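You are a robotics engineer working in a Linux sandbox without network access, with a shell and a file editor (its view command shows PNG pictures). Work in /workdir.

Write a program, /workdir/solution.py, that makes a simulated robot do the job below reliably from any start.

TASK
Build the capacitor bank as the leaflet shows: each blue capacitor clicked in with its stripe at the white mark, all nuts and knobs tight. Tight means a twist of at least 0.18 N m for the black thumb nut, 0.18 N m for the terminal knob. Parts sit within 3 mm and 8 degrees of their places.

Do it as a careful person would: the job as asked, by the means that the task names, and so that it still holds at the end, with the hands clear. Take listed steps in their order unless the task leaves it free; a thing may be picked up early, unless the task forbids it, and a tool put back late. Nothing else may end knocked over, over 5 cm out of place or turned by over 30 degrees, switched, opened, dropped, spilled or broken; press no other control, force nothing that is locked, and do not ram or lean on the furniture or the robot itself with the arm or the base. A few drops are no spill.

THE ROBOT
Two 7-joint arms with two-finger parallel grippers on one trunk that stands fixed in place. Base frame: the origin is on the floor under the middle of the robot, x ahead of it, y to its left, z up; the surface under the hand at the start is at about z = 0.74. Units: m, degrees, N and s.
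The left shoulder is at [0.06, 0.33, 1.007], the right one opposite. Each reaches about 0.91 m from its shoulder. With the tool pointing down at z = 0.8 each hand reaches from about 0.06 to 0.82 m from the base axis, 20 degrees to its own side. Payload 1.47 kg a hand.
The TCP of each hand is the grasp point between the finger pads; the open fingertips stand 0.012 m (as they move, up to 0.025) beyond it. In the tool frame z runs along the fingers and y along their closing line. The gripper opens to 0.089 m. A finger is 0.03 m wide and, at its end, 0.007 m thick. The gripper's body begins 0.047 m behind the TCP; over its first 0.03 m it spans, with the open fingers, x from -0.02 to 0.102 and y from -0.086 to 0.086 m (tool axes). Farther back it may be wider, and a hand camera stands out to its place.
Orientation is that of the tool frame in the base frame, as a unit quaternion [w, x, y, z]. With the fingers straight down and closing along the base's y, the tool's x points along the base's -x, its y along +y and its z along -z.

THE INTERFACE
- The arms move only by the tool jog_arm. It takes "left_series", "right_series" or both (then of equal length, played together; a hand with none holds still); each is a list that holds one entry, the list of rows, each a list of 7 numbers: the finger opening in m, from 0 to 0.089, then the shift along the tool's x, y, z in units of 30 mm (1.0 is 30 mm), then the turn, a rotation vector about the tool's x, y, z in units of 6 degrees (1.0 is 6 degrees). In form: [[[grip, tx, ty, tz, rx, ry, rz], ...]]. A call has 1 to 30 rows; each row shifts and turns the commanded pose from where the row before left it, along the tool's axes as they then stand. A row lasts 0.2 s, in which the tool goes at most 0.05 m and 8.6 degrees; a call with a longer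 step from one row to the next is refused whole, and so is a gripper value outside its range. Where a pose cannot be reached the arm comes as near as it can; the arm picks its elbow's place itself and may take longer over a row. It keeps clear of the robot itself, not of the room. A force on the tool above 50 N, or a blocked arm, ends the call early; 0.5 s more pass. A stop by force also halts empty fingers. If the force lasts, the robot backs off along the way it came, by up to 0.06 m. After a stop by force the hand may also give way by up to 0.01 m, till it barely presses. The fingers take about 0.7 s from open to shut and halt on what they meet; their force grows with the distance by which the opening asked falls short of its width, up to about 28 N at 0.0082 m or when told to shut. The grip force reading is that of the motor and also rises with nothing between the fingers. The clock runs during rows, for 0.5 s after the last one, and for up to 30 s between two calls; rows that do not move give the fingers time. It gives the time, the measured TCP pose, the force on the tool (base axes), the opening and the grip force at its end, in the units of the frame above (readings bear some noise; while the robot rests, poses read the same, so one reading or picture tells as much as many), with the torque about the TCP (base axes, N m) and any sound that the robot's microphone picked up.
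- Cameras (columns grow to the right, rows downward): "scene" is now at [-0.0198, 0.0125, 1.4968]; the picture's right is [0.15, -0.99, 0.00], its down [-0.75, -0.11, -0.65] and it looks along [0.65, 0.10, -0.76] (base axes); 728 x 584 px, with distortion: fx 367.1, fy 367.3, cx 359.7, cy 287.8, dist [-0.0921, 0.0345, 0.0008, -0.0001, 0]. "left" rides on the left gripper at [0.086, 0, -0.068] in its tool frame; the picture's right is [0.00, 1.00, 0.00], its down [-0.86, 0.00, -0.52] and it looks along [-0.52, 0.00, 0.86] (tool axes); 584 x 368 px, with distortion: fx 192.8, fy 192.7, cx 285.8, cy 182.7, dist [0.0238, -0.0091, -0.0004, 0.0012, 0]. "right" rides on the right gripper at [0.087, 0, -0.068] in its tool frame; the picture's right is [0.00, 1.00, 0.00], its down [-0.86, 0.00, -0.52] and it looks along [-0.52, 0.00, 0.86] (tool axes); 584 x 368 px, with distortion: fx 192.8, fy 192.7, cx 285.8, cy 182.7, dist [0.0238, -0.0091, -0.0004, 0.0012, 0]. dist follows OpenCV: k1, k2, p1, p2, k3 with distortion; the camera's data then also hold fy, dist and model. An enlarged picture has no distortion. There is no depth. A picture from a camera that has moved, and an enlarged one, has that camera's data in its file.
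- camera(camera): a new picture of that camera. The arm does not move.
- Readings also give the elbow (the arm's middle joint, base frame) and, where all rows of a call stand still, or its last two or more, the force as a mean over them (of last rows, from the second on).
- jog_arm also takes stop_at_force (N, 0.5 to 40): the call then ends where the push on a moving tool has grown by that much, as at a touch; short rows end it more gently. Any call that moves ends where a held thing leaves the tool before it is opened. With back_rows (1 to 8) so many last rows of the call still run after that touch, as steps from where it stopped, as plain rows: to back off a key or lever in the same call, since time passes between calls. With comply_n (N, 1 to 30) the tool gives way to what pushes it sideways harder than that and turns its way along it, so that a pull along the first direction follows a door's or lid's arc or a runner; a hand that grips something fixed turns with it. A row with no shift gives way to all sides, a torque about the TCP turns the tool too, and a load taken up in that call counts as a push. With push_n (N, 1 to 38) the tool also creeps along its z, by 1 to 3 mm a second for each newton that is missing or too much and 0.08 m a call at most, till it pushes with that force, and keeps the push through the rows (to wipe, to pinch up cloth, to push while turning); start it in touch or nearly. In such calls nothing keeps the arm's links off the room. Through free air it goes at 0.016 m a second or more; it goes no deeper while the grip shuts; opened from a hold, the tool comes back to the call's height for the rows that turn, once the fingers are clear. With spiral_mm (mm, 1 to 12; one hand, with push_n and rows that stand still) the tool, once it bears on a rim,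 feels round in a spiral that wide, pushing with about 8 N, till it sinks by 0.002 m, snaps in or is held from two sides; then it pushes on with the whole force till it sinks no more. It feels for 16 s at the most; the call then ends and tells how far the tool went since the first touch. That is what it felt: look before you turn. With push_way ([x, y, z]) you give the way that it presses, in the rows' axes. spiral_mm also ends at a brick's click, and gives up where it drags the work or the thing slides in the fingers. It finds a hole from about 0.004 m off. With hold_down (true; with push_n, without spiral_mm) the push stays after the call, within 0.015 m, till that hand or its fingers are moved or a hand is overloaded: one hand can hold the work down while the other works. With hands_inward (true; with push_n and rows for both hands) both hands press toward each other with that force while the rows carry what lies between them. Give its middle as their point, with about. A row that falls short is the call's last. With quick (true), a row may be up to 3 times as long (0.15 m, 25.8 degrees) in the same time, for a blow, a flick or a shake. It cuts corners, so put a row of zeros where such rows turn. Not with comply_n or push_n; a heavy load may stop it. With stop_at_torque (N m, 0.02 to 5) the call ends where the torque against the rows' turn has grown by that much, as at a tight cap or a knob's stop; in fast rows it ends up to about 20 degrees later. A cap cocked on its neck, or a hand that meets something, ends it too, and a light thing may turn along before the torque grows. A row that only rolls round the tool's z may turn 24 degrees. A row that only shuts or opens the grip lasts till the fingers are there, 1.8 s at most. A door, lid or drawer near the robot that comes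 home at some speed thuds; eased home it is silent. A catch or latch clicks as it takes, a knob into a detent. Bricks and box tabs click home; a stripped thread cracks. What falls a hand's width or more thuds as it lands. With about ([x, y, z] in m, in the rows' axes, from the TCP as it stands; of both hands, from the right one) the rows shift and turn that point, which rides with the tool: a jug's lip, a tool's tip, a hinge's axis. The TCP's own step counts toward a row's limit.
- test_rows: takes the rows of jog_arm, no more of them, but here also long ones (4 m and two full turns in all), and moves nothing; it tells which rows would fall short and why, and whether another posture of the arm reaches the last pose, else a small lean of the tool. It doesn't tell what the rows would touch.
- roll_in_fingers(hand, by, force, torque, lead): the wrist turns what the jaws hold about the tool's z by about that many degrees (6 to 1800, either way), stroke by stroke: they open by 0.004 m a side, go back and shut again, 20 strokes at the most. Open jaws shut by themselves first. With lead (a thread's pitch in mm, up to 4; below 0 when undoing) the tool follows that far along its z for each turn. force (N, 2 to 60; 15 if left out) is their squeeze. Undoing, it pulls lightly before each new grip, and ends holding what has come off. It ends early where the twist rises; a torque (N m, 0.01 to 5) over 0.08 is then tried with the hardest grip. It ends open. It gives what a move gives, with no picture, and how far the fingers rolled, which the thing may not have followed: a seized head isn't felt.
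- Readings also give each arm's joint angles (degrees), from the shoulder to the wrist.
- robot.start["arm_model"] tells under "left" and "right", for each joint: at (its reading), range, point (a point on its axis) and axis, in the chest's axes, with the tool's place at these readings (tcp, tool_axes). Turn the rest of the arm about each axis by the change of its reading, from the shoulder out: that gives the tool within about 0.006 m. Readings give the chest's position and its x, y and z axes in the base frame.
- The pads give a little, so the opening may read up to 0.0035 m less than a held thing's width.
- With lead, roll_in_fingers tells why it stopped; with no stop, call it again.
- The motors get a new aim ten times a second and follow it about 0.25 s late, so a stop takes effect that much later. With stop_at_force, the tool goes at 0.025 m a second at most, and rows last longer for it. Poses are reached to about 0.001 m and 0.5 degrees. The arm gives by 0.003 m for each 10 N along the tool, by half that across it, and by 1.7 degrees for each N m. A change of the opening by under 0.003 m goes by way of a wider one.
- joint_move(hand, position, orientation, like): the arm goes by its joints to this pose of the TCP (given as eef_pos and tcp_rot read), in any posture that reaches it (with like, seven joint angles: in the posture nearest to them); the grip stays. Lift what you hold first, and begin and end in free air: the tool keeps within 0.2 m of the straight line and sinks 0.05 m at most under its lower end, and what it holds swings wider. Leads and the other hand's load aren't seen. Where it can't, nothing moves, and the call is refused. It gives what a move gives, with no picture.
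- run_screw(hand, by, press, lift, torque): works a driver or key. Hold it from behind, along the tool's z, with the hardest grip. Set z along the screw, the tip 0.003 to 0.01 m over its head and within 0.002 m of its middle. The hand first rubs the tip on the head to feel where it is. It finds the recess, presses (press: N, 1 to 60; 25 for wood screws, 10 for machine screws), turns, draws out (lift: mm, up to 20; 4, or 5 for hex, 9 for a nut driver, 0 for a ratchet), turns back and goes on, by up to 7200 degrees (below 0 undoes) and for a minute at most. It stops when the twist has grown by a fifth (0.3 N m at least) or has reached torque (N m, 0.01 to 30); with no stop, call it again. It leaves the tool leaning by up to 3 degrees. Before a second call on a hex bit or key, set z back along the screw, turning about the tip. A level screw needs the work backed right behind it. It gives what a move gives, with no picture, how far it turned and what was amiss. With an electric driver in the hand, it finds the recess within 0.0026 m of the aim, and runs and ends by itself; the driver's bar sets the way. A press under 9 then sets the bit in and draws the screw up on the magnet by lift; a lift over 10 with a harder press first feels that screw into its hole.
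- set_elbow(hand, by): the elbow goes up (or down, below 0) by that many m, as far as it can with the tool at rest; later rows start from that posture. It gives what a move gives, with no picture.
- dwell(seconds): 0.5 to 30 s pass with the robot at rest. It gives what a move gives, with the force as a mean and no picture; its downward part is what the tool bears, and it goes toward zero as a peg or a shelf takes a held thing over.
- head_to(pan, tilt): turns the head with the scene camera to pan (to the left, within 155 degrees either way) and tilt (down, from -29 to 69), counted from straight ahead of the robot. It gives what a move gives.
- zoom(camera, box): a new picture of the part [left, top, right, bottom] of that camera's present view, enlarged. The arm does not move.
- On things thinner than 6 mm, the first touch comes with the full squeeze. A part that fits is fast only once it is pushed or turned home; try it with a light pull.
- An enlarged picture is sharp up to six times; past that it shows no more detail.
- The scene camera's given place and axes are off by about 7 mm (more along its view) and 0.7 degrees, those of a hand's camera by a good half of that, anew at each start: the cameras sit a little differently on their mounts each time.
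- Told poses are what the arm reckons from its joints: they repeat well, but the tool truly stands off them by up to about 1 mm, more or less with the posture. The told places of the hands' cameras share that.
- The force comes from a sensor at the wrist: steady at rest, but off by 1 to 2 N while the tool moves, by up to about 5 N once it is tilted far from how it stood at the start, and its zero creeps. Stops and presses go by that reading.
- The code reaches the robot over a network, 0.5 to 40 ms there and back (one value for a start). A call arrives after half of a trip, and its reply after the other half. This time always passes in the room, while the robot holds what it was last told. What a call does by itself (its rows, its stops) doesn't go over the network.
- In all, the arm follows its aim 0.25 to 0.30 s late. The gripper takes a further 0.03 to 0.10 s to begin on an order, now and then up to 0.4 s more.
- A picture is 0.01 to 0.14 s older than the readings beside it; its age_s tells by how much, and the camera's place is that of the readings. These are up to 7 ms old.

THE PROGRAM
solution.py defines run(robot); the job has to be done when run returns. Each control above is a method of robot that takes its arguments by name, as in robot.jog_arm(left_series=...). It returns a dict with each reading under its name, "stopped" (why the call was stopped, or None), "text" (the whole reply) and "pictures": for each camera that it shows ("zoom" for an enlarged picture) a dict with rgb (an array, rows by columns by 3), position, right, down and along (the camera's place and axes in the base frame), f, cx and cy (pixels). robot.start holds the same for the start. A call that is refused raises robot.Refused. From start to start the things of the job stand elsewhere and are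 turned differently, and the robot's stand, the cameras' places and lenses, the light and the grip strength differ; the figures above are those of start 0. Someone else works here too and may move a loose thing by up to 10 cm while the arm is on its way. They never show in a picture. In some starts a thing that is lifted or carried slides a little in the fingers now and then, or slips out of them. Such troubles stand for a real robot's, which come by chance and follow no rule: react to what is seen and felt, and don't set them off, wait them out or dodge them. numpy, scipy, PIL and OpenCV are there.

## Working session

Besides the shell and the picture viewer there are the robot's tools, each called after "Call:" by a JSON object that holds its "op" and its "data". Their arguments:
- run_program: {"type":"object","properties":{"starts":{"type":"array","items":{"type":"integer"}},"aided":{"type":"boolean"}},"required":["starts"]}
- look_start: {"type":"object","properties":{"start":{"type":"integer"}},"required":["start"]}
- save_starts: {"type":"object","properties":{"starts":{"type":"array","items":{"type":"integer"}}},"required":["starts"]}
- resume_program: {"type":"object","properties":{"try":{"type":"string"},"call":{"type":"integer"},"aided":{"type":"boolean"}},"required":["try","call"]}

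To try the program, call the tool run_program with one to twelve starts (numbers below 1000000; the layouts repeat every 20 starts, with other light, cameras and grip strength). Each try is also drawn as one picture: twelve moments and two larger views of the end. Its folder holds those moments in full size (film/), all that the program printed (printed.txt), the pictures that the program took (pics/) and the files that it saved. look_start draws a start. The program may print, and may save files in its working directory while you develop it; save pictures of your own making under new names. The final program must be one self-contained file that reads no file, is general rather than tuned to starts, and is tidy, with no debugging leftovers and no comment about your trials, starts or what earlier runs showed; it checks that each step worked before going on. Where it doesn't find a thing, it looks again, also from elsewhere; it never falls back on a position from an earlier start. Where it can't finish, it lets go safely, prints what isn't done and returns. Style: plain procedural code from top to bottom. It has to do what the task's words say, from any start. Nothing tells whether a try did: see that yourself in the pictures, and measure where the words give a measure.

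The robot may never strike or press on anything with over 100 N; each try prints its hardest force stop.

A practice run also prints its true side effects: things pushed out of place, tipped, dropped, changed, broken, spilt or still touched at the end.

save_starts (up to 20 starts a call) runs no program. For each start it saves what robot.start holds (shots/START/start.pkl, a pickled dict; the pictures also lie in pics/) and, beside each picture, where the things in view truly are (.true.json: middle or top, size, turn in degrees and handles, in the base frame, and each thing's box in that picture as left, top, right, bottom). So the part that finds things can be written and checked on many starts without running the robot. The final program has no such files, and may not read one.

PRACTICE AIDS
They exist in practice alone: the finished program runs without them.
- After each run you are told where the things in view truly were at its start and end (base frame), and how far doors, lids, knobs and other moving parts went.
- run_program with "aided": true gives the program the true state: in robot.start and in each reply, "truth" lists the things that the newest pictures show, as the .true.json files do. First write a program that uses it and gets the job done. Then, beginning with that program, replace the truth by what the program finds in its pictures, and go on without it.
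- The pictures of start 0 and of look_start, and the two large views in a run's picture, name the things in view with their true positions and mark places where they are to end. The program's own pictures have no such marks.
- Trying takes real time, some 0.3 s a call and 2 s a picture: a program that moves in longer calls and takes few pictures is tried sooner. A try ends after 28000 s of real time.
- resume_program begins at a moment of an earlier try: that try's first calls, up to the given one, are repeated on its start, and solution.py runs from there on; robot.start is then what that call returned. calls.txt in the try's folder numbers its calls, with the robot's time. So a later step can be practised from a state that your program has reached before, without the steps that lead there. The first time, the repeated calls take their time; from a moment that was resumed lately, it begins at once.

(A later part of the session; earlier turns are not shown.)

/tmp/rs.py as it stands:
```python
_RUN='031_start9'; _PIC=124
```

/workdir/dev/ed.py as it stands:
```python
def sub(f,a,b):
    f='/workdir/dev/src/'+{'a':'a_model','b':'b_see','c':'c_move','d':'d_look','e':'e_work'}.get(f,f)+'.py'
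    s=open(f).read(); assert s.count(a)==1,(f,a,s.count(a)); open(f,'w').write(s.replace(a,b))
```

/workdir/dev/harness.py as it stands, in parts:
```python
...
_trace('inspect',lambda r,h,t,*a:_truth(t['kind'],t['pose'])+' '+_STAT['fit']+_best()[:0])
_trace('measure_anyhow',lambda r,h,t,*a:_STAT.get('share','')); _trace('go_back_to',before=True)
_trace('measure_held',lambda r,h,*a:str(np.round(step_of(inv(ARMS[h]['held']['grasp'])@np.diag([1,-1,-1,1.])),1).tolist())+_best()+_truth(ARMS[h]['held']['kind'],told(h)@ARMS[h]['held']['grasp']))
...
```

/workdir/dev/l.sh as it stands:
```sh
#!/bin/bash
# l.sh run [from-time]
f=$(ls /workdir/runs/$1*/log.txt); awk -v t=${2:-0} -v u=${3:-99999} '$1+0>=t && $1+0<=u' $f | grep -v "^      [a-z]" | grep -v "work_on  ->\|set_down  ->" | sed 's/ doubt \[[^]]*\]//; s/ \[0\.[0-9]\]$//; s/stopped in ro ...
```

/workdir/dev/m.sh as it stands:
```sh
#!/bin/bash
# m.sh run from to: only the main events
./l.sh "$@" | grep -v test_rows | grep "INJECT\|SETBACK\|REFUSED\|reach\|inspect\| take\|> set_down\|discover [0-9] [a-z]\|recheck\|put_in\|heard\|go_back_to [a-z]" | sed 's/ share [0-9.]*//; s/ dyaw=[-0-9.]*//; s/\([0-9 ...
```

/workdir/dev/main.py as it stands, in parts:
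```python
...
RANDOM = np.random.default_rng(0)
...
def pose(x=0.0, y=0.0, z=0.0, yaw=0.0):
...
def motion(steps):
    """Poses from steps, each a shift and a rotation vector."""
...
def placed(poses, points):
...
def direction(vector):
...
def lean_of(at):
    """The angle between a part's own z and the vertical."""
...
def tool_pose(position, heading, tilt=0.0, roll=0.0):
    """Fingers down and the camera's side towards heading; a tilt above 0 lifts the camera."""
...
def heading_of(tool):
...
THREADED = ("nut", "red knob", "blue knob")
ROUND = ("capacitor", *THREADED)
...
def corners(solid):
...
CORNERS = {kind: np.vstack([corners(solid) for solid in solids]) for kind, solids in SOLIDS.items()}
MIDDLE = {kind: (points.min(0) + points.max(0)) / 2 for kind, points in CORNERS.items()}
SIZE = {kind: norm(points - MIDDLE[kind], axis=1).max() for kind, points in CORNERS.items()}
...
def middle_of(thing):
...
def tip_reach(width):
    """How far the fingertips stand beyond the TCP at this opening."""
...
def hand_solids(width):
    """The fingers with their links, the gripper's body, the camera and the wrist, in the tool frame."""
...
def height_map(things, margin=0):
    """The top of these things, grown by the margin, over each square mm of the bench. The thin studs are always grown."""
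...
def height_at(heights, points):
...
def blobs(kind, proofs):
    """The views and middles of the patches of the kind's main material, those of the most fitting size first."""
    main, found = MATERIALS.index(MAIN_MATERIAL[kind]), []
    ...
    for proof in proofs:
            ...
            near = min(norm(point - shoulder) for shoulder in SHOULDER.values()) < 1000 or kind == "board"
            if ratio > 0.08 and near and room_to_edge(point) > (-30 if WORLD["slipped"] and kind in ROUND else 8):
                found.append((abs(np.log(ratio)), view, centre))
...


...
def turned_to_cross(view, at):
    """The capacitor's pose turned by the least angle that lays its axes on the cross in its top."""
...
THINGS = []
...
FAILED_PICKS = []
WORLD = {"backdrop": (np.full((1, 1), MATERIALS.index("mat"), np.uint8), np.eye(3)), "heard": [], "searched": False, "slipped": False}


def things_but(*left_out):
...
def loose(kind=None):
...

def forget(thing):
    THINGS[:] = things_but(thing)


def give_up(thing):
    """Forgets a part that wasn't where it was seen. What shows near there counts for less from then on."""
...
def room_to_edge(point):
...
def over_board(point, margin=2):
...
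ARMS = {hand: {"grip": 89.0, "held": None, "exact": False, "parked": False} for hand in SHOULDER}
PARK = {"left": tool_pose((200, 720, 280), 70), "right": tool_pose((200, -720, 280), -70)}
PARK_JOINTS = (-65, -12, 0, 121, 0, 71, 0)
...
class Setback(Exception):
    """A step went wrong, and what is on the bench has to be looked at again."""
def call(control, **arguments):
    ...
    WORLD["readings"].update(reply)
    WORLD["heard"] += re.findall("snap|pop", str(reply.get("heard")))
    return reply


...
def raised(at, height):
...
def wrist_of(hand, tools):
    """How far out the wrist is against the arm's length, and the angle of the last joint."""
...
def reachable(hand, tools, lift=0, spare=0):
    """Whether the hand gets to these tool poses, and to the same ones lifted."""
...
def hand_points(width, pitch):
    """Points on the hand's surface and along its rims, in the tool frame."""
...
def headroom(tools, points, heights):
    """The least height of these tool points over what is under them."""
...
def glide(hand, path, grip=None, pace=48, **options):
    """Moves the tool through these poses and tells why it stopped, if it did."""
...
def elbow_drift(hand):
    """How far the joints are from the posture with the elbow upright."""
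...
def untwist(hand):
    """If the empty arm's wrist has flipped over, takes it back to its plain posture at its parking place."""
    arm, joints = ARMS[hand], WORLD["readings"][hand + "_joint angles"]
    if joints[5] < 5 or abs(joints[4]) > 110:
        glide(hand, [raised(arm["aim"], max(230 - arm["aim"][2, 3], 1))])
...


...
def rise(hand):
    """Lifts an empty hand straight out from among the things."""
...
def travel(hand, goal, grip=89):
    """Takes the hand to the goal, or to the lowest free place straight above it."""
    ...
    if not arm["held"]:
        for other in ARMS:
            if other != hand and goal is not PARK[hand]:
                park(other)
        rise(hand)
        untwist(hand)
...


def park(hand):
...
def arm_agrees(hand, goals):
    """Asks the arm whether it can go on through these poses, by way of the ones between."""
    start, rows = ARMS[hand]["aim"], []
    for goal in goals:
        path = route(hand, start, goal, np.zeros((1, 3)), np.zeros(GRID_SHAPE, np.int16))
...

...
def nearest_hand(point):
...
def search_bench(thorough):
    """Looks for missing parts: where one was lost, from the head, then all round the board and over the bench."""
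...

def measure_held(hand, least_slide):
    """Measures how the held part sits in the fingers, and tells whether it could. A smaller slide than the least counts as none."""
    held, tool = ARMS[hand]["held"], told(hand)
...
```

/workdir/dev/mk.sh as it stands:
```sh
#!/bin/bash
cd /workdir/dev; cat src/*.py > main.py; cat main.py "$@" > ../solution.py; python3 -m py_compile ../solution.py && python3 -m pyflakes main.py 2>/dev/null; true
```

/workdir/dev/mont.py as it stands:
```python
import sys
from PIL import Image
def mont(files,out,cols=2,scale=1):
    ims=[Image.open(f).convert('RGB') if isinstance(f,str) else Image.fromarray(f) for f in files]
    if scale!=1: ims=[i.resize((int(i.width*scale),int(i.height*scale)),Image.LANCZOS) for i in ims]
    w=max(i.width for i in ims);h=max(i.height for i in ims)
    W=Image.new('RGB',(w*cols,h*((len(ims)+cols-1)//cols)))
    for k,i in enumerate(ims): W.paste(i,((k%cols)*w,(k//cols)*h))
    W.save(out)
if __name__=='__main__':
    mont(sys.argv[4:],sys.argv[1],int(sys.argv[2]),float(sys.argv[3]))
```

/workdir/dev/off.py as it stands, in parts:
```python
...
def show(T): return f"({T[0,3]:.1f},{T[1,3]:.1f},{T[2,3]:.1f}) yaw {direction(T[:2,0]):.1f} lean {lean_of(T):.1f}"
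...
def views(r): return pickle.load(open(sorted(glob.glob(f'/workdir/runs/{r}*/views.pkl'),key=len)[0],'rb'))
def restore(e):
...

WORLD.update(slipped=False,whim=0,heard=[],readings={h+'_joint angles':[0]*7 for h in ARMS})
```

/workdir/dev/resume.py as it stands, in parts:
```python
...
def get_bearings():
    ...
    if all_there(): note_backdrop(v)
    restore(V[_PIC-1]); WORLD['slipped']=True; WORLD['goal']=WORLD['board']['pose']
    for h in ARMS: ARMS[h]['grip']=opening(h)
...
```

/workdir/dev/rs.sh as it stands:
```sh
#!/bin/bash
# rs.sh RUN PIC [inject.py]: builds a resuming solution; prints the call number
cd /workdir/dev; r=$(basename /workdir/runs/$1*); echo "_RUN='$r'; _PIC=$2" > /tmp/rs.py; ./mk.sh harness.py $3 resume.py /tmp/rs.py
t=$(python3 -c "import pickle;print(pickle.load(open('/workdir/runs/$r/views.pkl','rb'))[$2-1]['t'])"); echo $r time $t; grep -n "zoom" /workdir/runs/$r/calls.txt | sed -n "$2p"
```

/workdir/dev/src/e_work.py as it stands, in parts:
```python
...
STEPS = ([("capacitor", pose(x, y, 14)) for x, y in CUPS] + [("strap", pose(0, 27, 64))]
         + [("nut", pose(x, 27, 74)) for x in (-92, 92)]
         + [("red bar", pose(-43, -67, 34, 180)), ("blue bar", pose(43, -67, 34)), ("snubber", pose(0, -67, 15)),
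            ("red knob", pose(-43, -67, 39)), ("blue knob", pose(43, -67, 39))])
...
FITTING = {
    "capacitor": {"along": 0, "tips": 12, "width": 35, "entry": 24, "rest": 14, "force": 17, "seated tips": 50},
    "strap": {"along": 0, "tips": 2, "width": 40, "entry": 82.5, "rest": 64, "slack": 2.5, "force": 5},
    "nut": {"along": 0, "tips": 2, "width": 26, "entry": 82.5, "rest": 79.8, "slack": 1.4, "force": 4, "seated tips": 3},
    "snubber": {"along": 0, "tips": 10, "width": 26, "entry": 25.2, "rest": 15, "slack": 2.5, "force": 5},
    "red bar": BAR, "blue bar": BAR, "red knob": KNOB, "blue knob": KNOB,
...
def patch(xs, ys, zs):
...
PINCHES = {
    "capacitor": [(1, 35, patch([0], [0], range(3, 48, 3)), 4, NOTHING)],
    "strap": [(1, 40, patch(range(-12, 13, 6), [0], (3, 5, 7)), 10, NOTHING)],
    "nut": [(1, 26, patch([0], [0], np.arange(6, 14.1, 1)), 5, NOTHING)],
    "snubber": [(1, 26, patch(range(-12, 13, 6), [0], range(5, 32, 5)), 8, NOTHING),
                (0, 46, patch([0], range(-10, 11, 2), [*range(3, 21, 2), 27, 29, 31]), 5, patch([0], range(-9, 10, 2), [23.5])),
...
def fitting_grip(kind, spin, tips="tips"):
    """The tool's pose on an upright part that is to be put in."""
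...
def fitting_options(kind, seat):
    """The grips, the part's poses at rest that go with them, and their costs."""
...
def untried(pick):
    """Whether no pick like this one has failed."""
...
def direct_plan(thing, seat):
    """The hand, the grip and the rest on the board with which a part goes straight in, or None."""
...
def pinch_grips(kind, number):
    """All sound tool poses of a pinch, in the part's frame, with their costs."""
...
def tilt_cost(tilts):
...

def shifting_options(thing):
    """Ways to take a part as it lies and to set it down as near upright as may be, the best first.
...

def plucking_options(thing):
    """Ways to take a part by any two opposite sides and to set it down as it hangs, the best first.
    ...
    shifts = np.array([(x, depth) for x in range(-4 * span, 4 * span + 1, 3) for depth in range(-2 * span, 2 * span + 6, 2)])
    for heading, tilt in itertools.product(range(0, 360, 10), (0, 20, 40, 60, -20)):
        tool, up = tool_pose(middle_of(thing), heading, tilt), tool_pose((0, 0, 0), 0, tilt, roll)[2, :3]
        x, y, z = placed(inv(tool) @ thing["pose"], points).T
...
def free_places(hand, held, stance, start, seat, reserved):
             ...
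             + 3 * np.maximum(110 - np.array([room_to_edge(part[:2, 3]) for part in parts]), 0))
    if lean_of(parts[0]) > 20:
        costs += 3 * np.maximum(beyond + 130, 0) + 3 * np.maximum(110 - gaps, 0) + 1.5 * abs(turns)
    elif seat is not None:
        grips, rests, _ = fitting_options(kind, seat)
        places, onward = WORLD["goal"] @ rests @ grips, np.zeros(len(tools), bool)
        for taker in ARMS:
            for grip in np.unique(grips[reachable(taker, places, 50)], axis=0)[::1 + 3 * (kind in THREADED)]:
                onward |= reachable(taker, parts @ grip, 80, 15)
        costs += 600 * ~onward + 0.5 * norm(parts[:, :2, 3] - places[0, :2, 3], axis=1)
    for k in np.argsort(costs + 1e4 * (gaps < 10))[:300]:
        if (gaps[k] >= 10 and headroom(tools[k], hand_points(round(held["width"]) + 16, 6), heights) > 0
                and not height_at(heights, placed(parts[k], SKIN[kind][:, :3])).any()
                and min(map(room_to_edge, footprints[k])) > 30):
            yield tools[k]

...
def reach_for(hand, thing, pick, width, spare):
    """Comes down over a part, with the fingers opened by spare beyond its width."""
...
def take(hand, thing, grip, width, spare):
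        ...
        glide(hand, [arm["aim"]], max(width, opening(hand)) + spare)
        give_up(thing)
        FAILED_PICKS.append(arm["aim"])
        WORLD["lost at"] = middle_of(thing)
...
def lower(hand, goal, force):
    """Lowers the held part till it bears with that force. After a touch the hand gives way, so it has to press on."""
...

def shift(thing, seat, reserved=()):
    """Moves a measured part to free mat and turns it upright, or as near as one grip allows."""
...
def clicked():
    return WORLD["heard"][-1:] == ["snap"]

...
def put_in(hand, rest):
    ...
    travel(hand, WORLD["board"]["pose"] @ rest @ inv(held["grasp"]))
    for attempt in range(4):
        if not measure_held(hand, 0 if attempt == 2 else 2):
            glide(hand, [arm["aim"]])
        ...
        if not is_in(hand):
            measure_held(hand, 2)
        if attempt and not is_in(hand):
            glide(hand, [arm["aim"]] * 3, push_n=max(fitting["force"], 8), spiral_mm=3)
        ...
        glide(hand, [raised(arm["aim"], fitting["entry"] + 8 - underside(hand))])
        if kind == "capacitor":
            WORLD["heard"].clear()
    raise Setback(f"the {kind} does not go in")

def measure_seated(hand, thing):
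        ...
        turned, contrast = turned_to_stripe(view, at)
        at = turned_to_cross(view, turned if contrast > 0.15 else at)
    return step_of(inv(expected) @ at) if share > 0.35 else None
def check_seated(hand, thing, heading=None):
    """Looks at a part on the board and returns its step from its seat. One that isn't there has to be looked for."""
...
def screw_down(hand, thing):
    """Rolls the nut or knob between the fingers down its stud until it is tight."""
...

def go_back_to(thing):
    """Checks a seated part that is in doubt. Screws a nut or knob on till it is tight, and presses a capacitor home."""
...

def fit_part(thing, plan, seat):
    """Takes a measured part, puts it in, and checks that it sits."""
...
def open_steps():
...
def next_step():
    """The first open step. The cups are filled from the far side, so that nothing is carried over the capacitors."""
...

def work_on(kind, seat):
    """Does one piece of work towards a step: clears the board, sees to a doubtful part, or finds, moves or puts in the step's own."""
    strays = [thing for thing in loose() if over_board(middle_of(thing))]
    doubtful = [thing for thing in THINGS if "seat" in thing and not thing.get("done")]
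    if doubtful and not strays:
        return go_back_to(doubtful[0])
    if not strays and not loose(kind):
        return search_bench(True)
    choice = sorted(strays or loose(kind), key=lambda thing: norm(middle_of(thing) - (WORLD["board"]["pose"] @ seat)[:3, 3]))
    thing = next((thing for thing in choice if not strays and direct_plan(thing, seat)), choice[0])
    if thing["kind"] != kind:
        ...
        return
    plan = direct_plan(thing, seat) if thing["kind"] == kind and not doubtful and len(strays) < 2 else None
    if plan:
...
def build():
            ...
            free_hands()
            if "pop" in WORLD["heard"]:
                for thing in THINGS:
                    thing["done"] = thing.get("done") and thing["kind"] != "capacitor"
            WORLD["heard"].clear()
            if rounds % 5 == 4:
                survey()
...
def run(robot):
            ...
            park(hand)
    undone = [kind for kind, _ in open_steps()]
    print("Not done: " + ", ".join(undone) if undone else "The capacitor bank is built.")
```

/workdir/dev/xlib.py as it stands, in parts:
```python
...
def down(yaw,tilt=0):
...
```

View /workdir/pics/a.png

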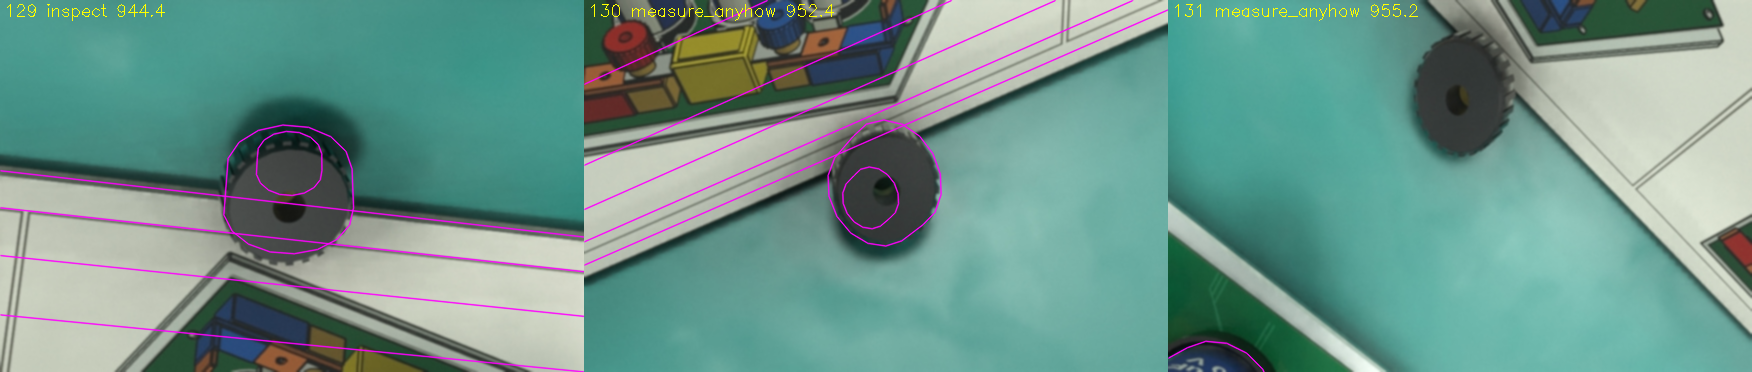

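```bash
cd /workdir/dev; cp -r src bak/v3; cat > /tmp/e.py <<'E'
from ed import sub
# mirages past the front edge
sub('b','''            if ratio > 0.08 and near and room_to_edge(point) > (-30 if WORLD["slipped"] and kind in ROUND else 8):''',
'''            rolled_on = WORLD["slipped"] and kind in ROUND and point[0] > WORLD["outline"][:, 0].mean()
            if ratio > 0.08 and near and room_to_edge(point) > (-30 if rolled_on else 8):''')
sub('b','''def forget(thing):''','''def seated(kind):
    return [thing for thing in THINGS if "seat" in thing and thing["kind"] == kind]


def forget(thing):''')
sub('b','''"heard": [], "searched": False, "slipped": False}''','''
         "heard": None, "clicks": 0, "searched": False, "slipped": False}''')
sub('b','''np.eye(3)), 
''','''np.eye(3)),
''')
sub('c','''    WORLD["heard"] += re.findall("snap|pop", str(reply.get("heard")))
''','''    for sound in re.findall("snap|pop", str(reply.get("heard"))):
        WORLD["heard"], WORLD["clicks"] = sound, WORLD["clicks"] + (1 if sound == "snap" else -1)
''')
sub('c','''    """If the empty arm's wrist has flipped over, takes it back to its plain posture at its parking place."""''',
'''    """If the empty arm's wrist or elbow has flipped over, takes it back to its plain posture at its parking place."""''')
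sub('c','''    if joints[5] < 5 or abs(joints[4]) > 110:''','''    if joints[5] < 5 or abs(joints[4]) > 110 or abs(elbow_drift(hand)).max() > 85:''')
sub('c','''        for other in ARMS:
            if other != hand and goal is not PARK[hand]:
                park(other)
''','''        if goal is not PARK[hand]:
            park(OTHER_HAND[hand])
''')
sub('c','''PARK = {''','''OTHER_HAND = {"left": "right", "right": "left"}
PARK = {''')
sub('c','''    start, rows = ARMS[hand]["aim"], []
''','''    park(OTHER_HAND[hand])
    start, rows = ARMS[hand]["aim"], []
''')
# regrips
s=open('src/e_work.py').read()
a=s.index('def shifting_options'); b=s.index('def plucking_options')
s=s[:a]+'''def regrips(kind, at):
    """Ways to take a part as it lies and to set it down as near upright as may be.

    They are given as arrays of costs, widths, grips in the part's frame, and the tool's heights and tilts at setting down.
    """
    level = direction(at[2, :2]) if lean_of(at) > 1 else 0
    spins = [pose(yaw=level + turn) for turn in range(0, 180, 15)] if kind in ROUND else [np.eye(4)]
    flank, another_go = (1, 0, 0) if kind in ROUND else (0, 1, 0), 20 if over_board(placed(at, [MIDDLE[kind]])[0], 30) else 250
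    rests = [((0, 0, 1), 0), (flank, another_go), (np.negative(flank), another_go), ((0, 0, -1), 2 * another_go)]
    ways = [([], [], np.zeros((0, 4, 4)), [], [])]
    for (number, (axis, width, *_)), spin in itertools.product(enumerate(PINCHES[kind]), spins):
        slant = abs(np.degrees(np.arcsin(np.clip((at @ spin)[2, axis], -1, 1))))
        if slant > 32:
            continue
        grips, costs = pinch_grips(kind, number)
        rim = np.vstack([corners(solid) for solid in hand_solids(width + 4)])
        picks = at @ spin @ grips
        costs = costs + 2 * slant + tilt_cost(np.degrees(np.arctan2(picks[:, 2, 0], -picks[:, 2, 2])))
        keep = np.isfinite(costs) & (picks[:, 2, :3] @ rim.T + picks[:, 2, 3:] > 0.8).all(1)
        grips, costs = grips[keep], costs[keep]
        for (side, rank), lean in itertools.product(rests, (0, 15, -15)):
            if side[axis] or (side[2] < 0 and "bar" in kind):
                continue
            up = Rotation.from_rotvec(lean * np.eye(3)[axis], degrees=True).apply(side)
            ups = up @ grips[:, :3, :3]
            tilts = np.degrees(np.arctan2(ups[:, 0], -ups[:, 2]))
            heights = grips[:, :3, 3] @ up - (CORNERS[kind] @ up).min()
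            total = costs + rank + 2 * abs(lean) + tilt_cost(tilts)
            good = np.isfinite(total) & ((ups @ rim.T).min(1) + heights > 1.5)
            ways.append((total[good], np.full(good.sum(), width), spin @ grips[good], heights[good], tilts[good]))
    return [np.concatenate(column) for column in zip(*ways)]


def shifting_options(thing):
    """The regrips within reach, the best first.

    Each is the hand, the width, the grip in the part's frame, and the tool's height, tilt and roll at setting down.
    """
    costs, widths, grips, heights, tilts = regrips(thing["kind"], thing["pose"])
    picks, options = thing["pose"] @ grips, []
    for hand in ARMS:
        total = costs + 0.15 * abs(wrist_of(hand, picks)[1]) + 40 * ARMS[hand]["parked"] + RANDOM.random(len(costs)) * WORLD["whim"]
        options += [(total[k], hand, widths[k], grips[k], heights[k], tilts[k], 0) for k in np.flatnonzero(reachable(hand, picks, 85))]
    return [option[1:] for option in sorted(options, key=lambda option: option[0])]


'''+s[b:]
open('src/e_work.py','w').write(s)
sub('e','''(0, 20, 40, 60, -20)):
        tool, up''','''range(-20, 61, 10)):
        tool, up''')
sub('e','''    if lean_of(parts[0]) > 20:
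        costs += 3 * np.maximum(beyond + 130, 0) + 3 * np.maximum(110 - gaps, 0) + 1.5 * abs(turns)
    elif seat is not None:
        grips, rests, _ = fitting_options(kind, seat)
        places, onward = WORLD["goal"] @ rests @ grips, np.zeros(len(tools), bool)
        for taker in ARMS:
            for grip in np.unique(grips[reachable(taker, places, 50)], axis=0)[::1 + 3 * (kind in THREADED)]:
                onward |= reachable(taker, parts @ grip, 80, 15)
        costs += 600 * ~onward + 0.5 * norm(parts[:, :2, 3] - places[0, :2, 3], axis=1)
''','''    if lean_of(parts[0]) > 20:
        prices, _, grips, _, _ = regrips(kind, parts[0])
        onward = list(itertools.product(ARMS, grips[np.argsort(prices)[:40:5]]))
        costs += 3 * np.maximum(beyond + 130, 0) + 3 * np.maximum(110 - gaps, 0) + 0.5 * abs(turns)
    elif seat is not None:
        grips, rests, _ = fitting_options(kind, seat)
        places = WORLD["goal"] @ rests @ grips
        onward = [(taker, grip) for taker in ARMS
                  for grip in np.unique(grips[reachable(taker, places, 50)], axis=0)[::1 + 3 * (kind in THREADED)]]
        costs += 0.5 * norm(parts[:, :2, 3] - places[0, :2, 3], axis=1)
    else:
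        onward = []
    costs += 600 * ~np.any([reachable(taker, parts @ grip, 80, 15) for taker, grip in onward], axis=0)
''')
sub('e','''def shift(thing, seat, reserved=()):''','''def nudge(thing):
    """Pushes a part that no grip frees towards more room, with the shut fingers."""
    middle, size = middle_of(thing), SIZE[thing["kind"]]
    heights, own, points = height_map(things_but(thing), 1), height_map([thing], 3), hand_points(0, 7)
    room = cv2.distanceTransform((heights < middle[2]).astype(np.uint8), cv2.DIST_L2, 3)
    lengths, options = np.arange(-size - 20, 50, 8), []
    for way, turn, tilt, aside in itertools.product(range(0, 360, 10), range(0, 360, 90), (0, 30), (0, 8, -8)):
        line = pose(*middle, way)
        tools = motion(np.c_[placed(line, patch(lengths, [aside], [-2])), np.zeros((len(lengths), 3))])
        tools = tools @ tool_pose((0, 0, 0), way + turn, tilt) @ pose(z=-tip_reach(0))
        last = np.cumprod(headroom(tools, points, heights) > 1).sum() - 1
        if last >= 0 and lengths[last] > 0 and headroom(tools[0], points, own) > 0:
            track = placed(line, patch(np.arange(4, lengths[last] + size + 10, 4), [0], [0]))
            gaps = height_at(room, track)
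            gain = min(gaps[-1], 40) + 3 * min(gaps.min(), size) - 0.5 * abs(aside) - 0.2 * tilt + RANDOM.random() * WORLD["whim"] / 3
            options += [(gain, hand, tools[0], tools[last]) for hand in ARMS
                        if reachable(hand, tools, 80).all() and room_to_edge(track[-1]) > 60]
    if options:
        _, hand, first, last = max(options, key=lambda option: option[0])
        travel(hand, first, 0)
        if not glide(hand, [first], stop_at_force=5):
            glide(hand, [last], stop_at_force=8)
            glide(hand, [pose(*(first - last)[:2, 3] / 20) @ ARMS[hand]["aim"]])
        WORLD["lost at"], WORLD["slipped"] = middle, True


def shift(thing, seat, reserved=()):''')
sub('e','''    give_up(thing)
    raise Setback(f"no grip frees''','''    nudge(thing)
    give_up(thing)
    raise Setback(f"no grip frees''')
sub('e','''    return WORLD["heard"][-1:] == ["snap"]''','''    return WORLD["heard"] == "snap"''')
sub('e','''    for attempt in range(4):
        if not measure_held(hand, 0 if attempt == 2 else 2):''','''    least_slide = 1 if kind in THREADED else 2
    for attempt in range(4):
        WORLD["heard"] = None
        if not measure_held(hand, least_slide * (attempt != 2)):''')
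sub('e','''            measure_held(hand, 2)
''','''            measure_held(hand, least_slide)
''')
sub('e','''        if kind == "capacitor":
            WORLD["heard"].clear()
''','')
sub('e','''        at = turned_to_cross(view, turned if contrast > 0.15 else at)''','''        at = turned_to_cross(view, turned if contrast > 0.15 and not seated("strap") else at)''')
s=open('src/e_work.py').read()
a=s.index('def go_back_to'); b=s.index('def fit_part')
s=s[:a]+'''def best_grip_at(at, grips, width, others):
    """The hand and the grip, of these, that suit best for work on a seated part."""
    heights = height_map(others, 1)
    options = [(abs(wrist_of(hand, at @ grip)[1]) + 50 * ARMS[hand]["parked"] + 200 * (not untried(at @ grip)), hand, grip)
               for hand in ARMS for grip in grips if reachable(hand, at @ grip, 50) and headroom(at @ grip, hand_points(width, 4), heights) > 0]
    if not options:
        raise Setback("no hand gets to a part on the board")
    return min(options, key=lambda option: option[0])[1:]


def go_back_to(thing):
    """Checks a seated part that is in doubt. Screws a nut or knob on till it is tight."""
    kind = thing["kind"]
    if kind not in THREADED:
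        check_seated(nearest_hand(middle_of(thing)), thing)
        thing["done"] = True
        return
    grips = [fitting_grip(kind, heading, "seated tips") for heading in range(0, 360, 20)]
    hand, grip = best_grip_at(pose(*thing["pose"][:3, 3]), grips, FITTING[kind]["width"] + 10, things_but(thing))
    step = check_seated(hand, thing, heading_of(grip))
    reach_for(hand, thing, pose(*(thing["pose"] @ motion(step))[:3, 3]) @ grip, FITTING[kind]["width"], 10)
    screw_down(hand, thing)


def popped():
    return WORLD["clicks"] < len(seated("capacitor"))


def press_home():
    """Presses on the capacitors with the shut fingers, beside the strap's place, till any that has popped out clicks in again."""
    for force, thing in itertools.product((17, 30), seated("capacitor")[::-1]):
        if not popped():
            return
        outward = 4 * np.sign(thing["seat"][1, 3] - 27)
        grips = [pose(y=outward) @ fitting_grip("capacitor", spin, "seated tips") for spin in (0, 180, 10, -10, 170, -170)]
        hand, grip = best_grip_at(thing["pose"], grips, 0, things_but(thing))
        check_seated(hand, thing, heading_of(thing["pose"] @ grip))
        travel(hand, raised(thing["pose"] @ grip, 6), 0)
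        WORLD["heard"] = None
        lower(hand, thing["pose"] @ grip, force)
        rise(hand)


'''+s[b:]
open('src/e_work.py','w').write(s)
sub('e','''            if "pop" in WORLD["heard"]:
                for thing in THINGS:
                    thing["done"] = thing.get("done") and thing["kind"] != "capacitor"
            WORLD["heard"].clear()
''','''            WORLD["heard"] = None
''')
E
PYTHONPATH=. python3 /tmp/e.py; grep -n "def build" -A32 src/e_work.py; grep -n '"heard"\]\|clicked()' src/*.py
```

```text
641:def build():
642-    rounds, left = 0, len(STEPS)
643-    while open_steps():
644-        rounds, left = (0 if len(open_steps()) < left else rounds + 1), min(left, len(open_steps()))
645-        if rounds > 20:
646-            return
647-        if rounds % 10 == 0:
648-            FAILED_PICKS.clear()
649-        WORLD["whim"] = 15 * max(rounds - 2, 0)
650-        try:
651-            free_hands()
652-            WORLD["heard"] = None
653-            if rounds % 5 == 4:
654-                survey()
655-            if not all_there() and not WORLD["searched"]:
656-                search_bench(False)
657-            WORLD["searched"] = not all_there()
658-            if WORLD.get("goal") is None or norm((WORLD["goal"] - WORLD["board"]["pose"])[:2, 3]) > 8:
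659-                place_board()
660-            work_on(*next_step())
661-        except (Setback, WORLD["robot"].Refused) as setback:
662-            print(f"Setback: {setback}")
663-            WORLD["searched"] = False
664-
665-
666-def run(robot):
667-    WORLD.update(robot=robot, readings=dict(robot.start))
668-    for name, picture in robot.start["pictures"].items():
669-        LENS[name] = {"fix": np.eye(4), "f": picture["f"], "centre": np.array([picture["cx"], picture["cy"]]),
670-                      "size": np.array(picture["rgb"].shape[1::-1])}
671-    for hand, arm in ARMS.items():
672-        arm["aim"] = told(hand)
673-        LENS[hand]["mount"] = inv(told(hand)) @ camera_of(robot.start["pictures"][hand])
src/c_move.py:20:        WORLD["heard"], WORLD["clicks"] = sound, WORLD["clicks"] + (1 if sound == "snap" else -1)
src/e_work.py:280:        if clicked():
src/e_work.py:373:def clicked():
src/e_work.py:374:    return WORLD["heard"] == "snap"
src/e_work.py:379:    return clicked() if kind == "capacitor" else underside(hand) < FITTING[kind]["rest"] + FITTING[kind]["slack"]
src/e_work.py:389:        WORLD["heard"] = None
src/e_work.py:490:        WORLD["heard"] = None
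src/e_work.py:652:            WORLD["heard"] = None
```

```bash
cd /workdir/dev; cat > /tmp/e.py <<'E'
from ed import sub
s=open('src/e_work.py').read()
a=s.index('def popped'); b=s.index('def fit_part')
s=s[:a]+'''def popped():
    """How many capacitors have popped out, by the sounds, and not clicked in again."""
    return max(len(seated("capacitor")) - WORLD["clicks"], 0)


def press_home():
    """Presses on one capacitor after the other with the shut fingers, beside the strap's place, till none is loose."""
    for force, thing in itertools.product((17, 30), seated("capacitor")[::-1]):
        outward = 4 * np.sign(thing["seat"][1, 3] - 27)
        grips = [pose(y=outward) @ fitting_grip("capacitor", spin, "seated tips") for spin in (0, 180, 10, -10, 170, -170)]
        with contextlib.suppress(Setback):
            if popped() and any(other is thing for other in THINGS):
                hand, grip = best_grip_at(thing["pose"], grips, 0, things_but(thing))
                check_seated(hand, thing, heading_of(thing["pose"] @ grip))
                travel(hand, raised(thing["pose"] @ grip, 6), 0)
                WORLD["heard"] = None
                lower(hand, thing["pose"] @ grip, force)
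                rise(hand)


'''+s[b:]
open('src/e_work.py','w').write(s)
sub('e','''    rounds, left = 0, len(STEPS)
    while open_steps():''','''    rounds, left, stay_loose = 0, len(STEPS), 0
    while open_steps() or popped() > stay_loose:''')
sub('e','''            work_on(*next_step())
''','''            if popped() > stay_loose and not strays():
                press_home()
                stay_loose = popped()
            else:
                work_on(*next_step())
''')
sub('e','''    strays = [thing for thing in loose() if over_board(middle_of(thing))]
    doubtful = [thing for thing in THINGS if "seat" in thing and not thing.get("done")]
    if doubtful and not strays:
        return go_back_to(doubtful[0])
    if not strays and not loose(kind):
        return search_bench(True)
    choice = sorted(strays or loose(kind), key=lambda thing: norm(middle_of(thing) - (WORLD["board"]["pose"] @ seat)[:3, 3]))
    thing = next((thing for thing in choice if not strays and direct_plan(thing, seat)), choice[0])''','''    doubtful = [thing for thing in THINGS if "seat" in thing and not thing.get("done")]
    if doubtful and not strays():
        return go_back_to(doubtful[0])
    if not strays() and not loose(kind):
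        return search_bench(True)
    choice = sorted(strays() or loose(kind), key=lambda thing: norm(middle_of(thing) - (WORLD["board"]["pose"] @ seat)[:3, 3]))
    thing = next((thing for thing in choice if not strays() and direct_plan(thing, seat)), choice[0])''')
sub('e','''not doubtful and len(strays) < 2 else''','''not doubtful and len(strays()) < 2 else''')
sub('e','''def work_on(kind, seat):''','''def strays():
    return [thing for thing in loose() if over_board(middle_of(thing))]


def work_on(kind, seat):''')
sub('e','''    undone = [kind for kind, _ in open_steps()]
''','''    undone = [kind for kind, _ in open_steps()] + ["capacitor (popped out)"] * popped()
''')
E
PYTHONPATH=. python3 /tmp/e.py
sed -i "s/_trace('go_back_to',before=True)/_trace('go_back_to',before=True); _trace('nudge',before=True); _trace('press_home',lambda r:str(popped()),True)/" harness.py
sed -i "s/heard=\[\]/heard=None,clicks=0/" off.py
sed -i "s/WORLD\['slipped'\]=True; WORLD\['goal'\]/WORLD['slipped']=True; WORLD['clicks']=len(seated('capacitor'))-_POPS; WORLD['goal']/" resume.py
sed -i 's/_PIC=$2"/_PIC=$2; _POPS=${POPS:-0}"/' rs.sh
sed -i 's/go_back_to \[a-z\]"/go_back_to [a-z]\\|nudge\\|press_home"/' m.sh
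./mk.sh; time python3 t12.py nut "red knob" capacitor 2>&1 | cut -c1-160; POPS=1 ./rs.sh 034_start57 119
```

```text
nut n=24 up=[-0.  0.  1.]: OK
nut n=24 up=[ 0. -0.  1.]: OK
nut n=22 up=[-0.98  0.2  -0.  ]: w26 60>-15 [0. 0. 1.] OK
nut n=22 up=[-0.56  0.83 -0.  ]: w26 -20>55 [ 0. -0.  1.] OK
nut n=13 up=[ 0. -0. -1.]: w26 60>-15 [-0.6 -0.8  0. ] w26 60>-15 [0. 0. 1.] OK
nut n=13 up=[-0. -0. -1.]: w26 60>-15 [1.  0.2 0. ] w26 60>-15 [-0.  0.  1.] OK
nut n=1 up=[ 0.56 -0.83 -0.  ]: w26 60>-15 [-0. -0.  1.] OK
red knob n=6 up=[-0. -0.  1.]: OK
red knob n=6 up=[-0.  0.  1.]: OK
red knob n=26 up=[-0.7   0.46  0.55]: w26 57>0 [0. 0. 1.] OK
red knob n=26 up=[ 0.82 -0.16  0.55]: w26 -7>50 [0. 0. 1.] OK
red knob n=2 up=[ 0.83 -0.56 -0.  ]: w26 -20>55 [-0.  0.  1.] OK
red knob n=2 up=[-0.2   0.98 -0.  ]: w26 60>-15 [-0. -0.  1.] OK
red knob n=20 up=[-0.2  -0.98 -0.  ]: w26 -20>55 [0. 0. 1.] OK
red knob n=20 up=[-0.83  0.56  0.  ]: w26 60>-15 [ 0. -0.  1.] OK
red knob n=6 up=[ 0.  0. -1.]: w26 60>-15 [ 1.  -0.2  0. ] w26 60>-15 [-0.  0.  1.] OK
red knob n=6 up=[ 0. -0. -1.]: w26 60>-15 [ 0.2  1.  -0. ] w26 60>-15 [-0. -0.  1.] OK
capacitor n=44 up=[-0.83  0.56  0.  ]: w35 -30>60 [-0.  0.  1.] OK
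capacitor n=44 up=[0.67 0.75 0.  ]: w35 -30>60 [0. 0. 1.] OK
capacitor n=10 up=[ 0.56 -0.83 -0.  ]: w35 -30>60 [ 0. -0.  1.] OK
capacitor n=10 up=[-0.56 -0.83 -0.  ]: w35 60>-30 [ 0. -0.  1.] OK
capacitor n=4 up=[-0. -0. -1.]: w35 60>-30 [0.8 0.6 0. ] w35 60>-30 [0. 0. 1.] OK
capacitor n=4 up=[ 0.  0. -1.]: w35 -30>60 [ 0.8  0.6 -0. ] w35 -30>60 [0. 0. 1.] OK
capacitor n=2 up=[-0.  0.  1.]: OK
capacitor n=2 up=[-0. -0.  1.]: OK
034_start57 time 968.0
450:450 936.7 s zoom
real	0m15.230s
user	0m18.530s
sys	0m0.335s
```

```bash
cd /workdir/dev; sed -i 's#grep -n "zoom" /workdir/runs/$r/calls.txt | sed -n "$2p"#grep " $t s" /workdir/runs/$r/calls.txt#' rs.sh; POPS=1 ./rs.sh 034_start57 119
```

```text
034_start57 time 968.0
465 968.0 s joint_move
466 968.0 s zoom
467 968.0 s zoom
```

Call:
{"op": "resume_program", "data": {"try": "034_start57", "call": 467, "aided": true}}

```text
start 57: the program ran to its end; ended at 1532 s after 172 calls; force stops 0; side effects: none; picture: runs/035_start57/film.png
truly, at the start (base frame, m): link board middle [0.601, -0.021, 0.781], turned -95.0 degrees; hold-down strap middle [0.45, 0.047, 0.745], turned -87.0 degrees; sleeved bus bar middle [0.531, 0.279, 0.757], turned 114.0 degrees; sleeved bus bar middle [0.547, -0.367, 0.757], turned 10.0 degrees; snubber capacitor middle [0.585, -0.238, 0.757], turned -127.0 degrees; link capacitor middle [0.667, 0.158, 0.765], turned -105.0 degrees; link capacitor middle [0.683, 0.285, 0.765], turned -126.0 degrees; link capacitor middle [0.658, 0.453, 0.765], turned 83.0 degrees; link capacitor middle [0.579, 0.176, 0.765], turned -81.0 degrees; link capacitor middle [0.599, 0.266, 0.765], turned -83.0 degrees; link capacitor middle [0.615, 0.333, 0.765], turned 39.0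 degrees; black thumb nut middle [0.772, -0.187, 0.748], turned -94.0 degrees; terminal knob middle [0.741, -0.294, 0.751], turned 25.0 degrees; black thumb nut middle [0.842, -0.207, 0.748], turned -114.0 degrees; terminal knob middle [0.666, -0.32, 0.751], turned 164.0 degrees; leaflet middle [0.849, 0.118, 0.873], turned -86.0 degrees
truly, at the end (base frame, m): link board middle [0.583, -0.041, 0.781], turned -95.0 degrees; hold-down strap middle [0.609, -0.042, 0.809], turned -95.0 degrees; sleeved bus bar middle [0.522, 0.037, 0.791], turned 85.0 degrees; sleeved bus bar middle [0.509, -0.107, 0.791], turned -94.0 degrees; snubber capacitor middle [0.515, -0.034, 0.772], turned -95.0 degrees; link capacitor middle [0.574, -0.092, 0.779], turned -95.0 degrees; link capacitor middle [0.64, -0.046, 0.779], turned -95.0 degrees; link capacitor middle [0.583, 0.012, 0.779], turned -95.0 degrees; link capacitor middle [0.636, -0.097, 0.779], turned -94.0 degrees; link capacitor middle [0.578, -0.04, 0.779], turned -95.0 degrees; link capacitor middle [0.645, 0.006, 0.779], turned -95.0 degrees; black thumb nut middle [0.617, 0.049, 0.822], turned -70.0 degrees; terminal knob middle [0.519, 0.008, 0.791], turned 31.0 degrees; black thumb nut middle [0.601, -0.135, 0.822], turned -160.0 degrees; terminal knob middle [0.512, -0.078, 0.791], turned 159.0 degrees
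The capacitor bank is built.
sim 1531.9 pics 50
```

```bash
cd /workdir/dev; ./l.sh 035_start57 0 1080 | grep -v "joint_move\|sight_board" | cut -c1-170 | head -30; ./rs.sh 034_start42 198
```

```text
  968.0 #  0 discover 1 strap(449.9,47.5,0|-87.2,0) TRUTH d=[-158.1, 89.5, -64.0] dyaw=7.8 tilt=0 snubber(584.2,-237.9,0|-127.1,0) TRUTH d=[78.2, 87.1, 4.0] dyaw=-37.1 ti
  974.5 #  0 > press_home 
  983.8 #  2 measure_seated right capacitor(582,12.3,14|-95.2,0) -> [-0.13, -0.03, 0.66, -0.16, 0.67, -0.0] best 0.70
  988.2 #  2    jog F17 at (578.1,12.8,88.2|74.8,179.8) F=[-0.3, 0.3, 0.3] w=0.0 
  990.3 #  2    jog_arm {'push_n': 17} at (578.3,13.1,88|74.8,179.8) F=[-6.7, -4.9, 16.5] w=0.0 
  993.2 #  4 measure_seated right capacitor(643.4,6.9,14|-95.2,0) -> [0.21, 0.21, 0.3, 0.02, 0.5, 0.0] best 0.71
  997.5 #  4    jog F17 at (647.5,7,88.1|74.9,179.9) F=[-0.1, 0.3, 1.4] w=0.0 
  999.7 #  4    jog_arm {'push_n': 17} at (647.6,7,88|75,179.8) F=[-8.8, -5.3, 17.0] w=0.0 
 1004.0 #  6 measure_seated right capacitor(639,-44.9,14|-95.1,0) -> [-0.11, 0.37, 0.46, 0.05, 0.6, -0.0] best 0.77
 1008.5 #  6    jog F17 at (643.1,-44.2,88.5|74.8,179.9) F=[-0.2, 0.5, 0.3] w=0.0 
 1010.6 #  6    jog_arm {'push_n': 17} at (643.6,-43.9,88|74.8,179.7) F=[-7.6, -4.2, 17.4] w=0.0 
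 1013.3 #  8 measure_seated right capacitor(577.7,-39.6,14|-95.1,0) -> [-0.43, -0.12, 0.73, -0.18, 0.59, -0.0] best 0.75
 1017.8 #  8    jog F17 at (574,-38.2,88|74.8,179.9) F=[-0.3, 0.3, 0.0] w=0.0 
 1020.0 #  8    jog_arm {'push_n': 17} at (574.2,-38.2,87.8|74.8,179.7) F=[-8.6, -4.6, 17.0] w=0.0 
 1023.0 # 10 measure_seated right capacitor(634.6,-97,14|-95.1,0) -> [-0.35, 0.23, 0.6, 0.07, 0.47, 1.0] best 0.73
 1027.7 # 10    jog F17 at (638.5,-96.3,88.3|74.9,179.8) F=[0.2, 0.3, 0.0] w=0.0 
 1029.8 # 10    jog_arm {'push_n': 17} at (639.4,-96.2,88.1|75,179.8) F=[-9.6, -3.7, 16.7] w=0.0 
 1033.5 # 12 measure_seated right capacitor(572.9,-91.2,14|-95.1,0) -> [0.02, 1.65, 1.6, -1.71, 0.5, 3.0] best 0.58
 1037.8 # 12    jog F17 at (568.6,-91,87.9|74.9,179.9) F=[-0.1, 0.2, 0.6] w=0.0  {'heard': 'snap'}
 1038.6 # 12 press_home  -> None 0 [1.2]
 1038.6 # 12 > work_on capacitor (-52,58,14|0,0)
 1038.6 # 12 > go_back_to capacitor(572.9,-91.2,14|-95.1,0)
 1040.2 # 14 measure_seated right capacitor(572.9,-91.2,14|-95.1,0) -> [-0.24, 0.06, 0.58, -0.23, 0.6, -0.0] best 0.70
 1040.2 # 14 go_back_to  -> None 
 1040.2 # 14 > work_on capacitor (-52,58,14|0,0)
 1040.2 # 14 > go_back_to capacitor(634.7,-96.7,14|-95.1,0)
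 1041.3 # 16 measure_seated right capacitor(634.9,-97.1,14|-95.2,0) -> [-0.29, 0.15, 0.38, 0.14, 0.6, 1.0] best 0.78
 1041.3 # 16 go_back_to  -> None 
 1041.3 # 16 > work_on capacitor (-52,58,14|0,0)
 1041.3 # 16 > go_back_to capacitor(577.9,-39.7,14|-95.2,0)
034_start42 time 1751.0
880 1751.0 s joint_move
881 1751.0 s zoom
```

Call:
{"op": "resume_program", "data": {"try": "034_start42", "call": 881, "aided": true}}

```text
start 42: the program ran to its end; ended at 2876 s after 733 calls; force stops 0; side effects: none; picture: runs/036_start42/film.png
truly, at the start (base frame, m): link board middle [0.647, -0.085, 0.781], turned -92.0 degrees; hold-down strap middle [0.46, -0.258, 0.745], turned 104.0 degrees; sleeved bus bar middle [0.504, 0.217, 0.757], turned 140.0 degrees; sleeved bus bar middle [0.521, 0.112, 0.757], turned 83.0 degrees; snubber capacitor middle [0.57, -0.354, 0.757], turned 89.0 degrees; link capacitor middle [0.702, 0.083, 0.765], turned -88.0 degrees; link capacitor middle [0.711, 0.19, 0.765], turned -71.0 degrees; link capacitor middle [0.726, 0.274, 0.765], turned 94.0 degrees; link capacitor middle [0.488, -0.015, 0.765], turned 96.0 degrees; link capacitor middle [0.651, 0.221, 0.765], turned -78.0 degrees; link capacitor middle [0.565, 0.35, 0.765], turned -152.0 degrees; black thumb nut middle [0.671, -0.254, 0.748], turned -60.0 degrees; terminal knob middle [0.744, -0.45, 0.751], turned -144.0 degrees; black thumb nut middle [0.739, -0.256, 0.748], turned -79.0 degrees; terminal knob middle [0.653, -0.34, 0.751], turned -39.0 degrees
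truly, at the end (base frame, m): link board middle [0.625, -0.099, 0.781], turned -93.0 degrees; hold-down strap middle [0.651, -0.101, 0.809], turned 87.0 degrees; sleeved bus bar middle [0.56, -0.024, 0.791], turned 87.0 degrees; sleeved bus bar middle [0.554, -0.168, 0.791], turned -93.0 degrees; snubber capacitor middle [0.557, -0.095, 0.772], turned -93.0 degrees; link capacitor middle [0.679, -0.154, 0.779], turned -93.0 degrees; link capacitor middle [0.682, -0.102, 0.779], turned -93.0 degrees; link capacitor middle [0.684, -0.05, 0.779], turned -93.0 degrees; link capacitor middle [0.617, -0.151, 0.779], turned -93.0 degrees; link capacitor middle [0.62, -0.099, 0.779], turned -93.0 degrees; link capacitor middle [0.622, -0.047, 0.779], turned -92.0 degrees; black thumb nut middle [0.655, -0.008, 0.822], turned -17.0 degrees; terminal knob middle [0.559, -0.053, 0.791], turned -137.0 degrees; black thumb nut middle [0.647, -0.192, 0.822], turned 111.0 degrees; terminal knob middle [0.592, -0.122, 0.769], turned 147.0 degrees
Setback: no grip frees the blue knob
Setback: no grip frees the blue knob
Setback: no grip frees the blue knob
given up
sim 2876.4 pics 276
```

```bash
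cd /workdir/dev; ./l.sh 036_start42 | grep -v "joint_move\|sight_board\|discover [0-9] *$\|discover [0-9]* *\[" | cut -c1-190 | head -40
```

```text
 1751.0 #  0 discover 1 strap(460.9,-258.8,0|-75.9,0) TRUTH d=[-190.1, -157.8, -64.0] dyaw=-162.9 tilt=180 snubber(570.7,-355.9,0|-91.1,0) TRUTH d=[13.7, -260.9, -15.0] dyaw=1.9 tilt=0 capac
 1755.7 #  0 > search_bench False
 1764.5 #  1 survey  -> None {'blue knob': 1}
 1778.0 #  3 discover 2 blue knob(586.1,-127.9,42.9|-66.2,135.5) TRUTH d=[0.3, -0.8, 5.8] dyaw=146.8 tilt=155
 1778.0 #  3 search_bench  -> None {} [1.0]
 1778.0 #  3 > work_on blue knob (43,-67,39|0,0)
 1795.2 #  7 measure_anyhow right blue knob(588.4,-127,40.6|171.4,149.5) view -> True colour 0.49
 1795.2 #  7 inspect right blue knob(588.4,-127,40.6|171.4,149.5) None -> True  TRUTH d=[0.8, -1.2, 1.8] dyaw=24.4 tilt=155 share 0.61
 1795.2 #  7 > shift blue knob(588.4,-127,40.6|171.4,149.5) (43,-67,39|0,0)
 1795.2 #  7 > nudge blue knob(588.4,-127,40.6|171.4,149.5)
 1795.2 #  7 nudge  -> None 
 1795.2 #  7 SETBACK no grip frees the blue knob
 1795.2 #  7 > search_bench False
 1817.2 #  8 survey  -> None {'blue knob': 1}
 1830.2 # 10 discover 2 blue knob(586.1,-128.7,42.2|139.7,132.1) TRUTH d=[0.5, -1.1, 5.5] dyaw=-7.3 tilt=155
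 1830.2 # 10 search_bench  -> None {} [1.0]
 1830.2 # 10 > work_on blue knob (43,-67,39|0,0)
 1844.8 # 14 measure_anyhow right blue knob(587.9,-126.6,40|147.5,148.9) view -> True colour 0.49
 1844.8 # 14 inspect right blue knob(587.9,-126.6,40|147.5,148.9) None -> True  TRUTH d=[0.6, -1, 1.2] dyaw=0.5 tilt=155 share 0.53
 1844.8 # 14 > shift blue knob(587.9,-126.6,40|147.5,148.9) (43,-67,39|0,0)
 1844.8 # 14 > nudge blue knob(587.9,-126.6,40|147.5,148.9)
 1844.8 # 14 nudge  -> None 
 1844.8 # 14 SETBACK no grip frees the blue knob
 1844.8 # 14 > search_bench False
 1867.4 # 15 survey  -> None {'blue knob': 1}
 1884.6 # 18 discover 3 blue knob(585.7,-128.5,40.9|15.6,130.4) TRUTH d=[0.2, -0.7, 4.5] dyaw=-131.4 tilt=155
 1884.6 # 18 search_bench  -> None {} [2.0]
 1884.6 # 18 > work_on blue knob (43,-67,39|0,0)
 1898.3 # 22 measure_anyhow right blue knob(588.4,-126.6,40.7|45.6,149.8) view -> True colour 0.41
 1898.3 # 22 inspect right blue knob(588.4,-126.6,40.7|45.6,149.8) None -> True  TRUTH d=[0.8, -1, 1.9] dyaw=-101.4 tilt=155 share 0.69
 1898.3 # 22 > shift blue knob(588.4,-126.6,40.7|45.6,149.8) (43,-67,39|0,0)
 1898.3 # 22 > nudge blue knob(588.4,-126.6,40.7|45.6,149.8)
 1898.3 # 22 nudge  -> None 
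 1898.3 # 22 SETBACK no grip frees the blue knob
 1898.3 # 22 > search_bench False
 1921.7 # 23 survey  -> None {'blue knob': 1}
 1957.3 # 31 search_bench  -> None {'blue knob': 1} [5.3]
 1957.3 # 31 > work_on blue knob (43,-67,39|0,0)
 1957.3 # 31 > search_bench True
 1967.4 # 32 survey  -> None {'blue knob': 1}
```

```bash
cd /workdir/dev; cat > /tmp/e.py <<'E'
from ed import sub
sub('e','''    for way, turn, tilt, aside in itertools.product(range(0, 360, 10), range(0, 360, 90), (0, 30), (0, 8, -8)):
        line = pose(*middle, way)
        tools = motion(np.c_[placed(line, patch(lengths, [aside], [-2])), np.zeros((len(lengths), 3))])
''','''    ways = direction(WORLD["board"]["pose"][:2, 0]) + np.arange(0, 360, 15)
    for way, turn, tilt, aside, lift in itertools.product(ways, range(0, 360, 90), (0, 30), (0, 6, -6, 11, -11), (-2, 6)):
        line = pose(*middle, way)
        tools = motion(np.c_[placed(line, patch(lengths, [aside], [lift])), np.zeros((len(lengths), 3))])
''')
sub('e','''- 0.5 * abs(aside) - 0.2 * tilt +''','''- 0.5 * abs(aside) - lift - 0.2 * tilt +''')
E
PYTHONPATH=. python3 /tmp/e.py; cat > t16.py <<'E'
from off import *
for r,i,kind in (('034_start42',202,'blue knob'),('034_start47',131,'nut')):
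    V=views(r); v=restore(V[i]); 
    if not loose(kind): v=restore(V[i-1])
    t=loose(kind)[-1]; B=inv(WORLD['board']['pose'])
    M.travel=lambda h,g,gr:print(h,show(B@g)); M.glide=lambda h,p,**k:print('  ',show(B@p[0]))
    c=time.time(); print(r,placed(B,[middle_of(t)])); M.nudge(t); print(time.time()-c)
E
python3 t16.py
```

```text
034_start42 [[ 25.49 -30.99  30.58]]
right (-11.8,-37.0,60.8) yaw -0.0 lean 180.0
   (-11.8,-37.0,60.8) yaw -0.0 lean 180.0
   (68.2,-37.0,60.8) yaw -0.0 lean 180.0
   (23.9,-33.4,139.1) yaw 125.8 lean 180.0
0.8986873626708984
034_start47 [[ 63.71 174.03  11.34]]
left (28.4,155.9,30.3) yaw 90.0 lean 150.0
   (28.4,155.9,30.3) yaw 90.0 lean 150.0
   (108.4,155.9,30.3) yaw 90.0 lean 150.0
   (-660.1,-410.5,280.0) yaw 161.9 lean 180.0
0.9017713069915771
```

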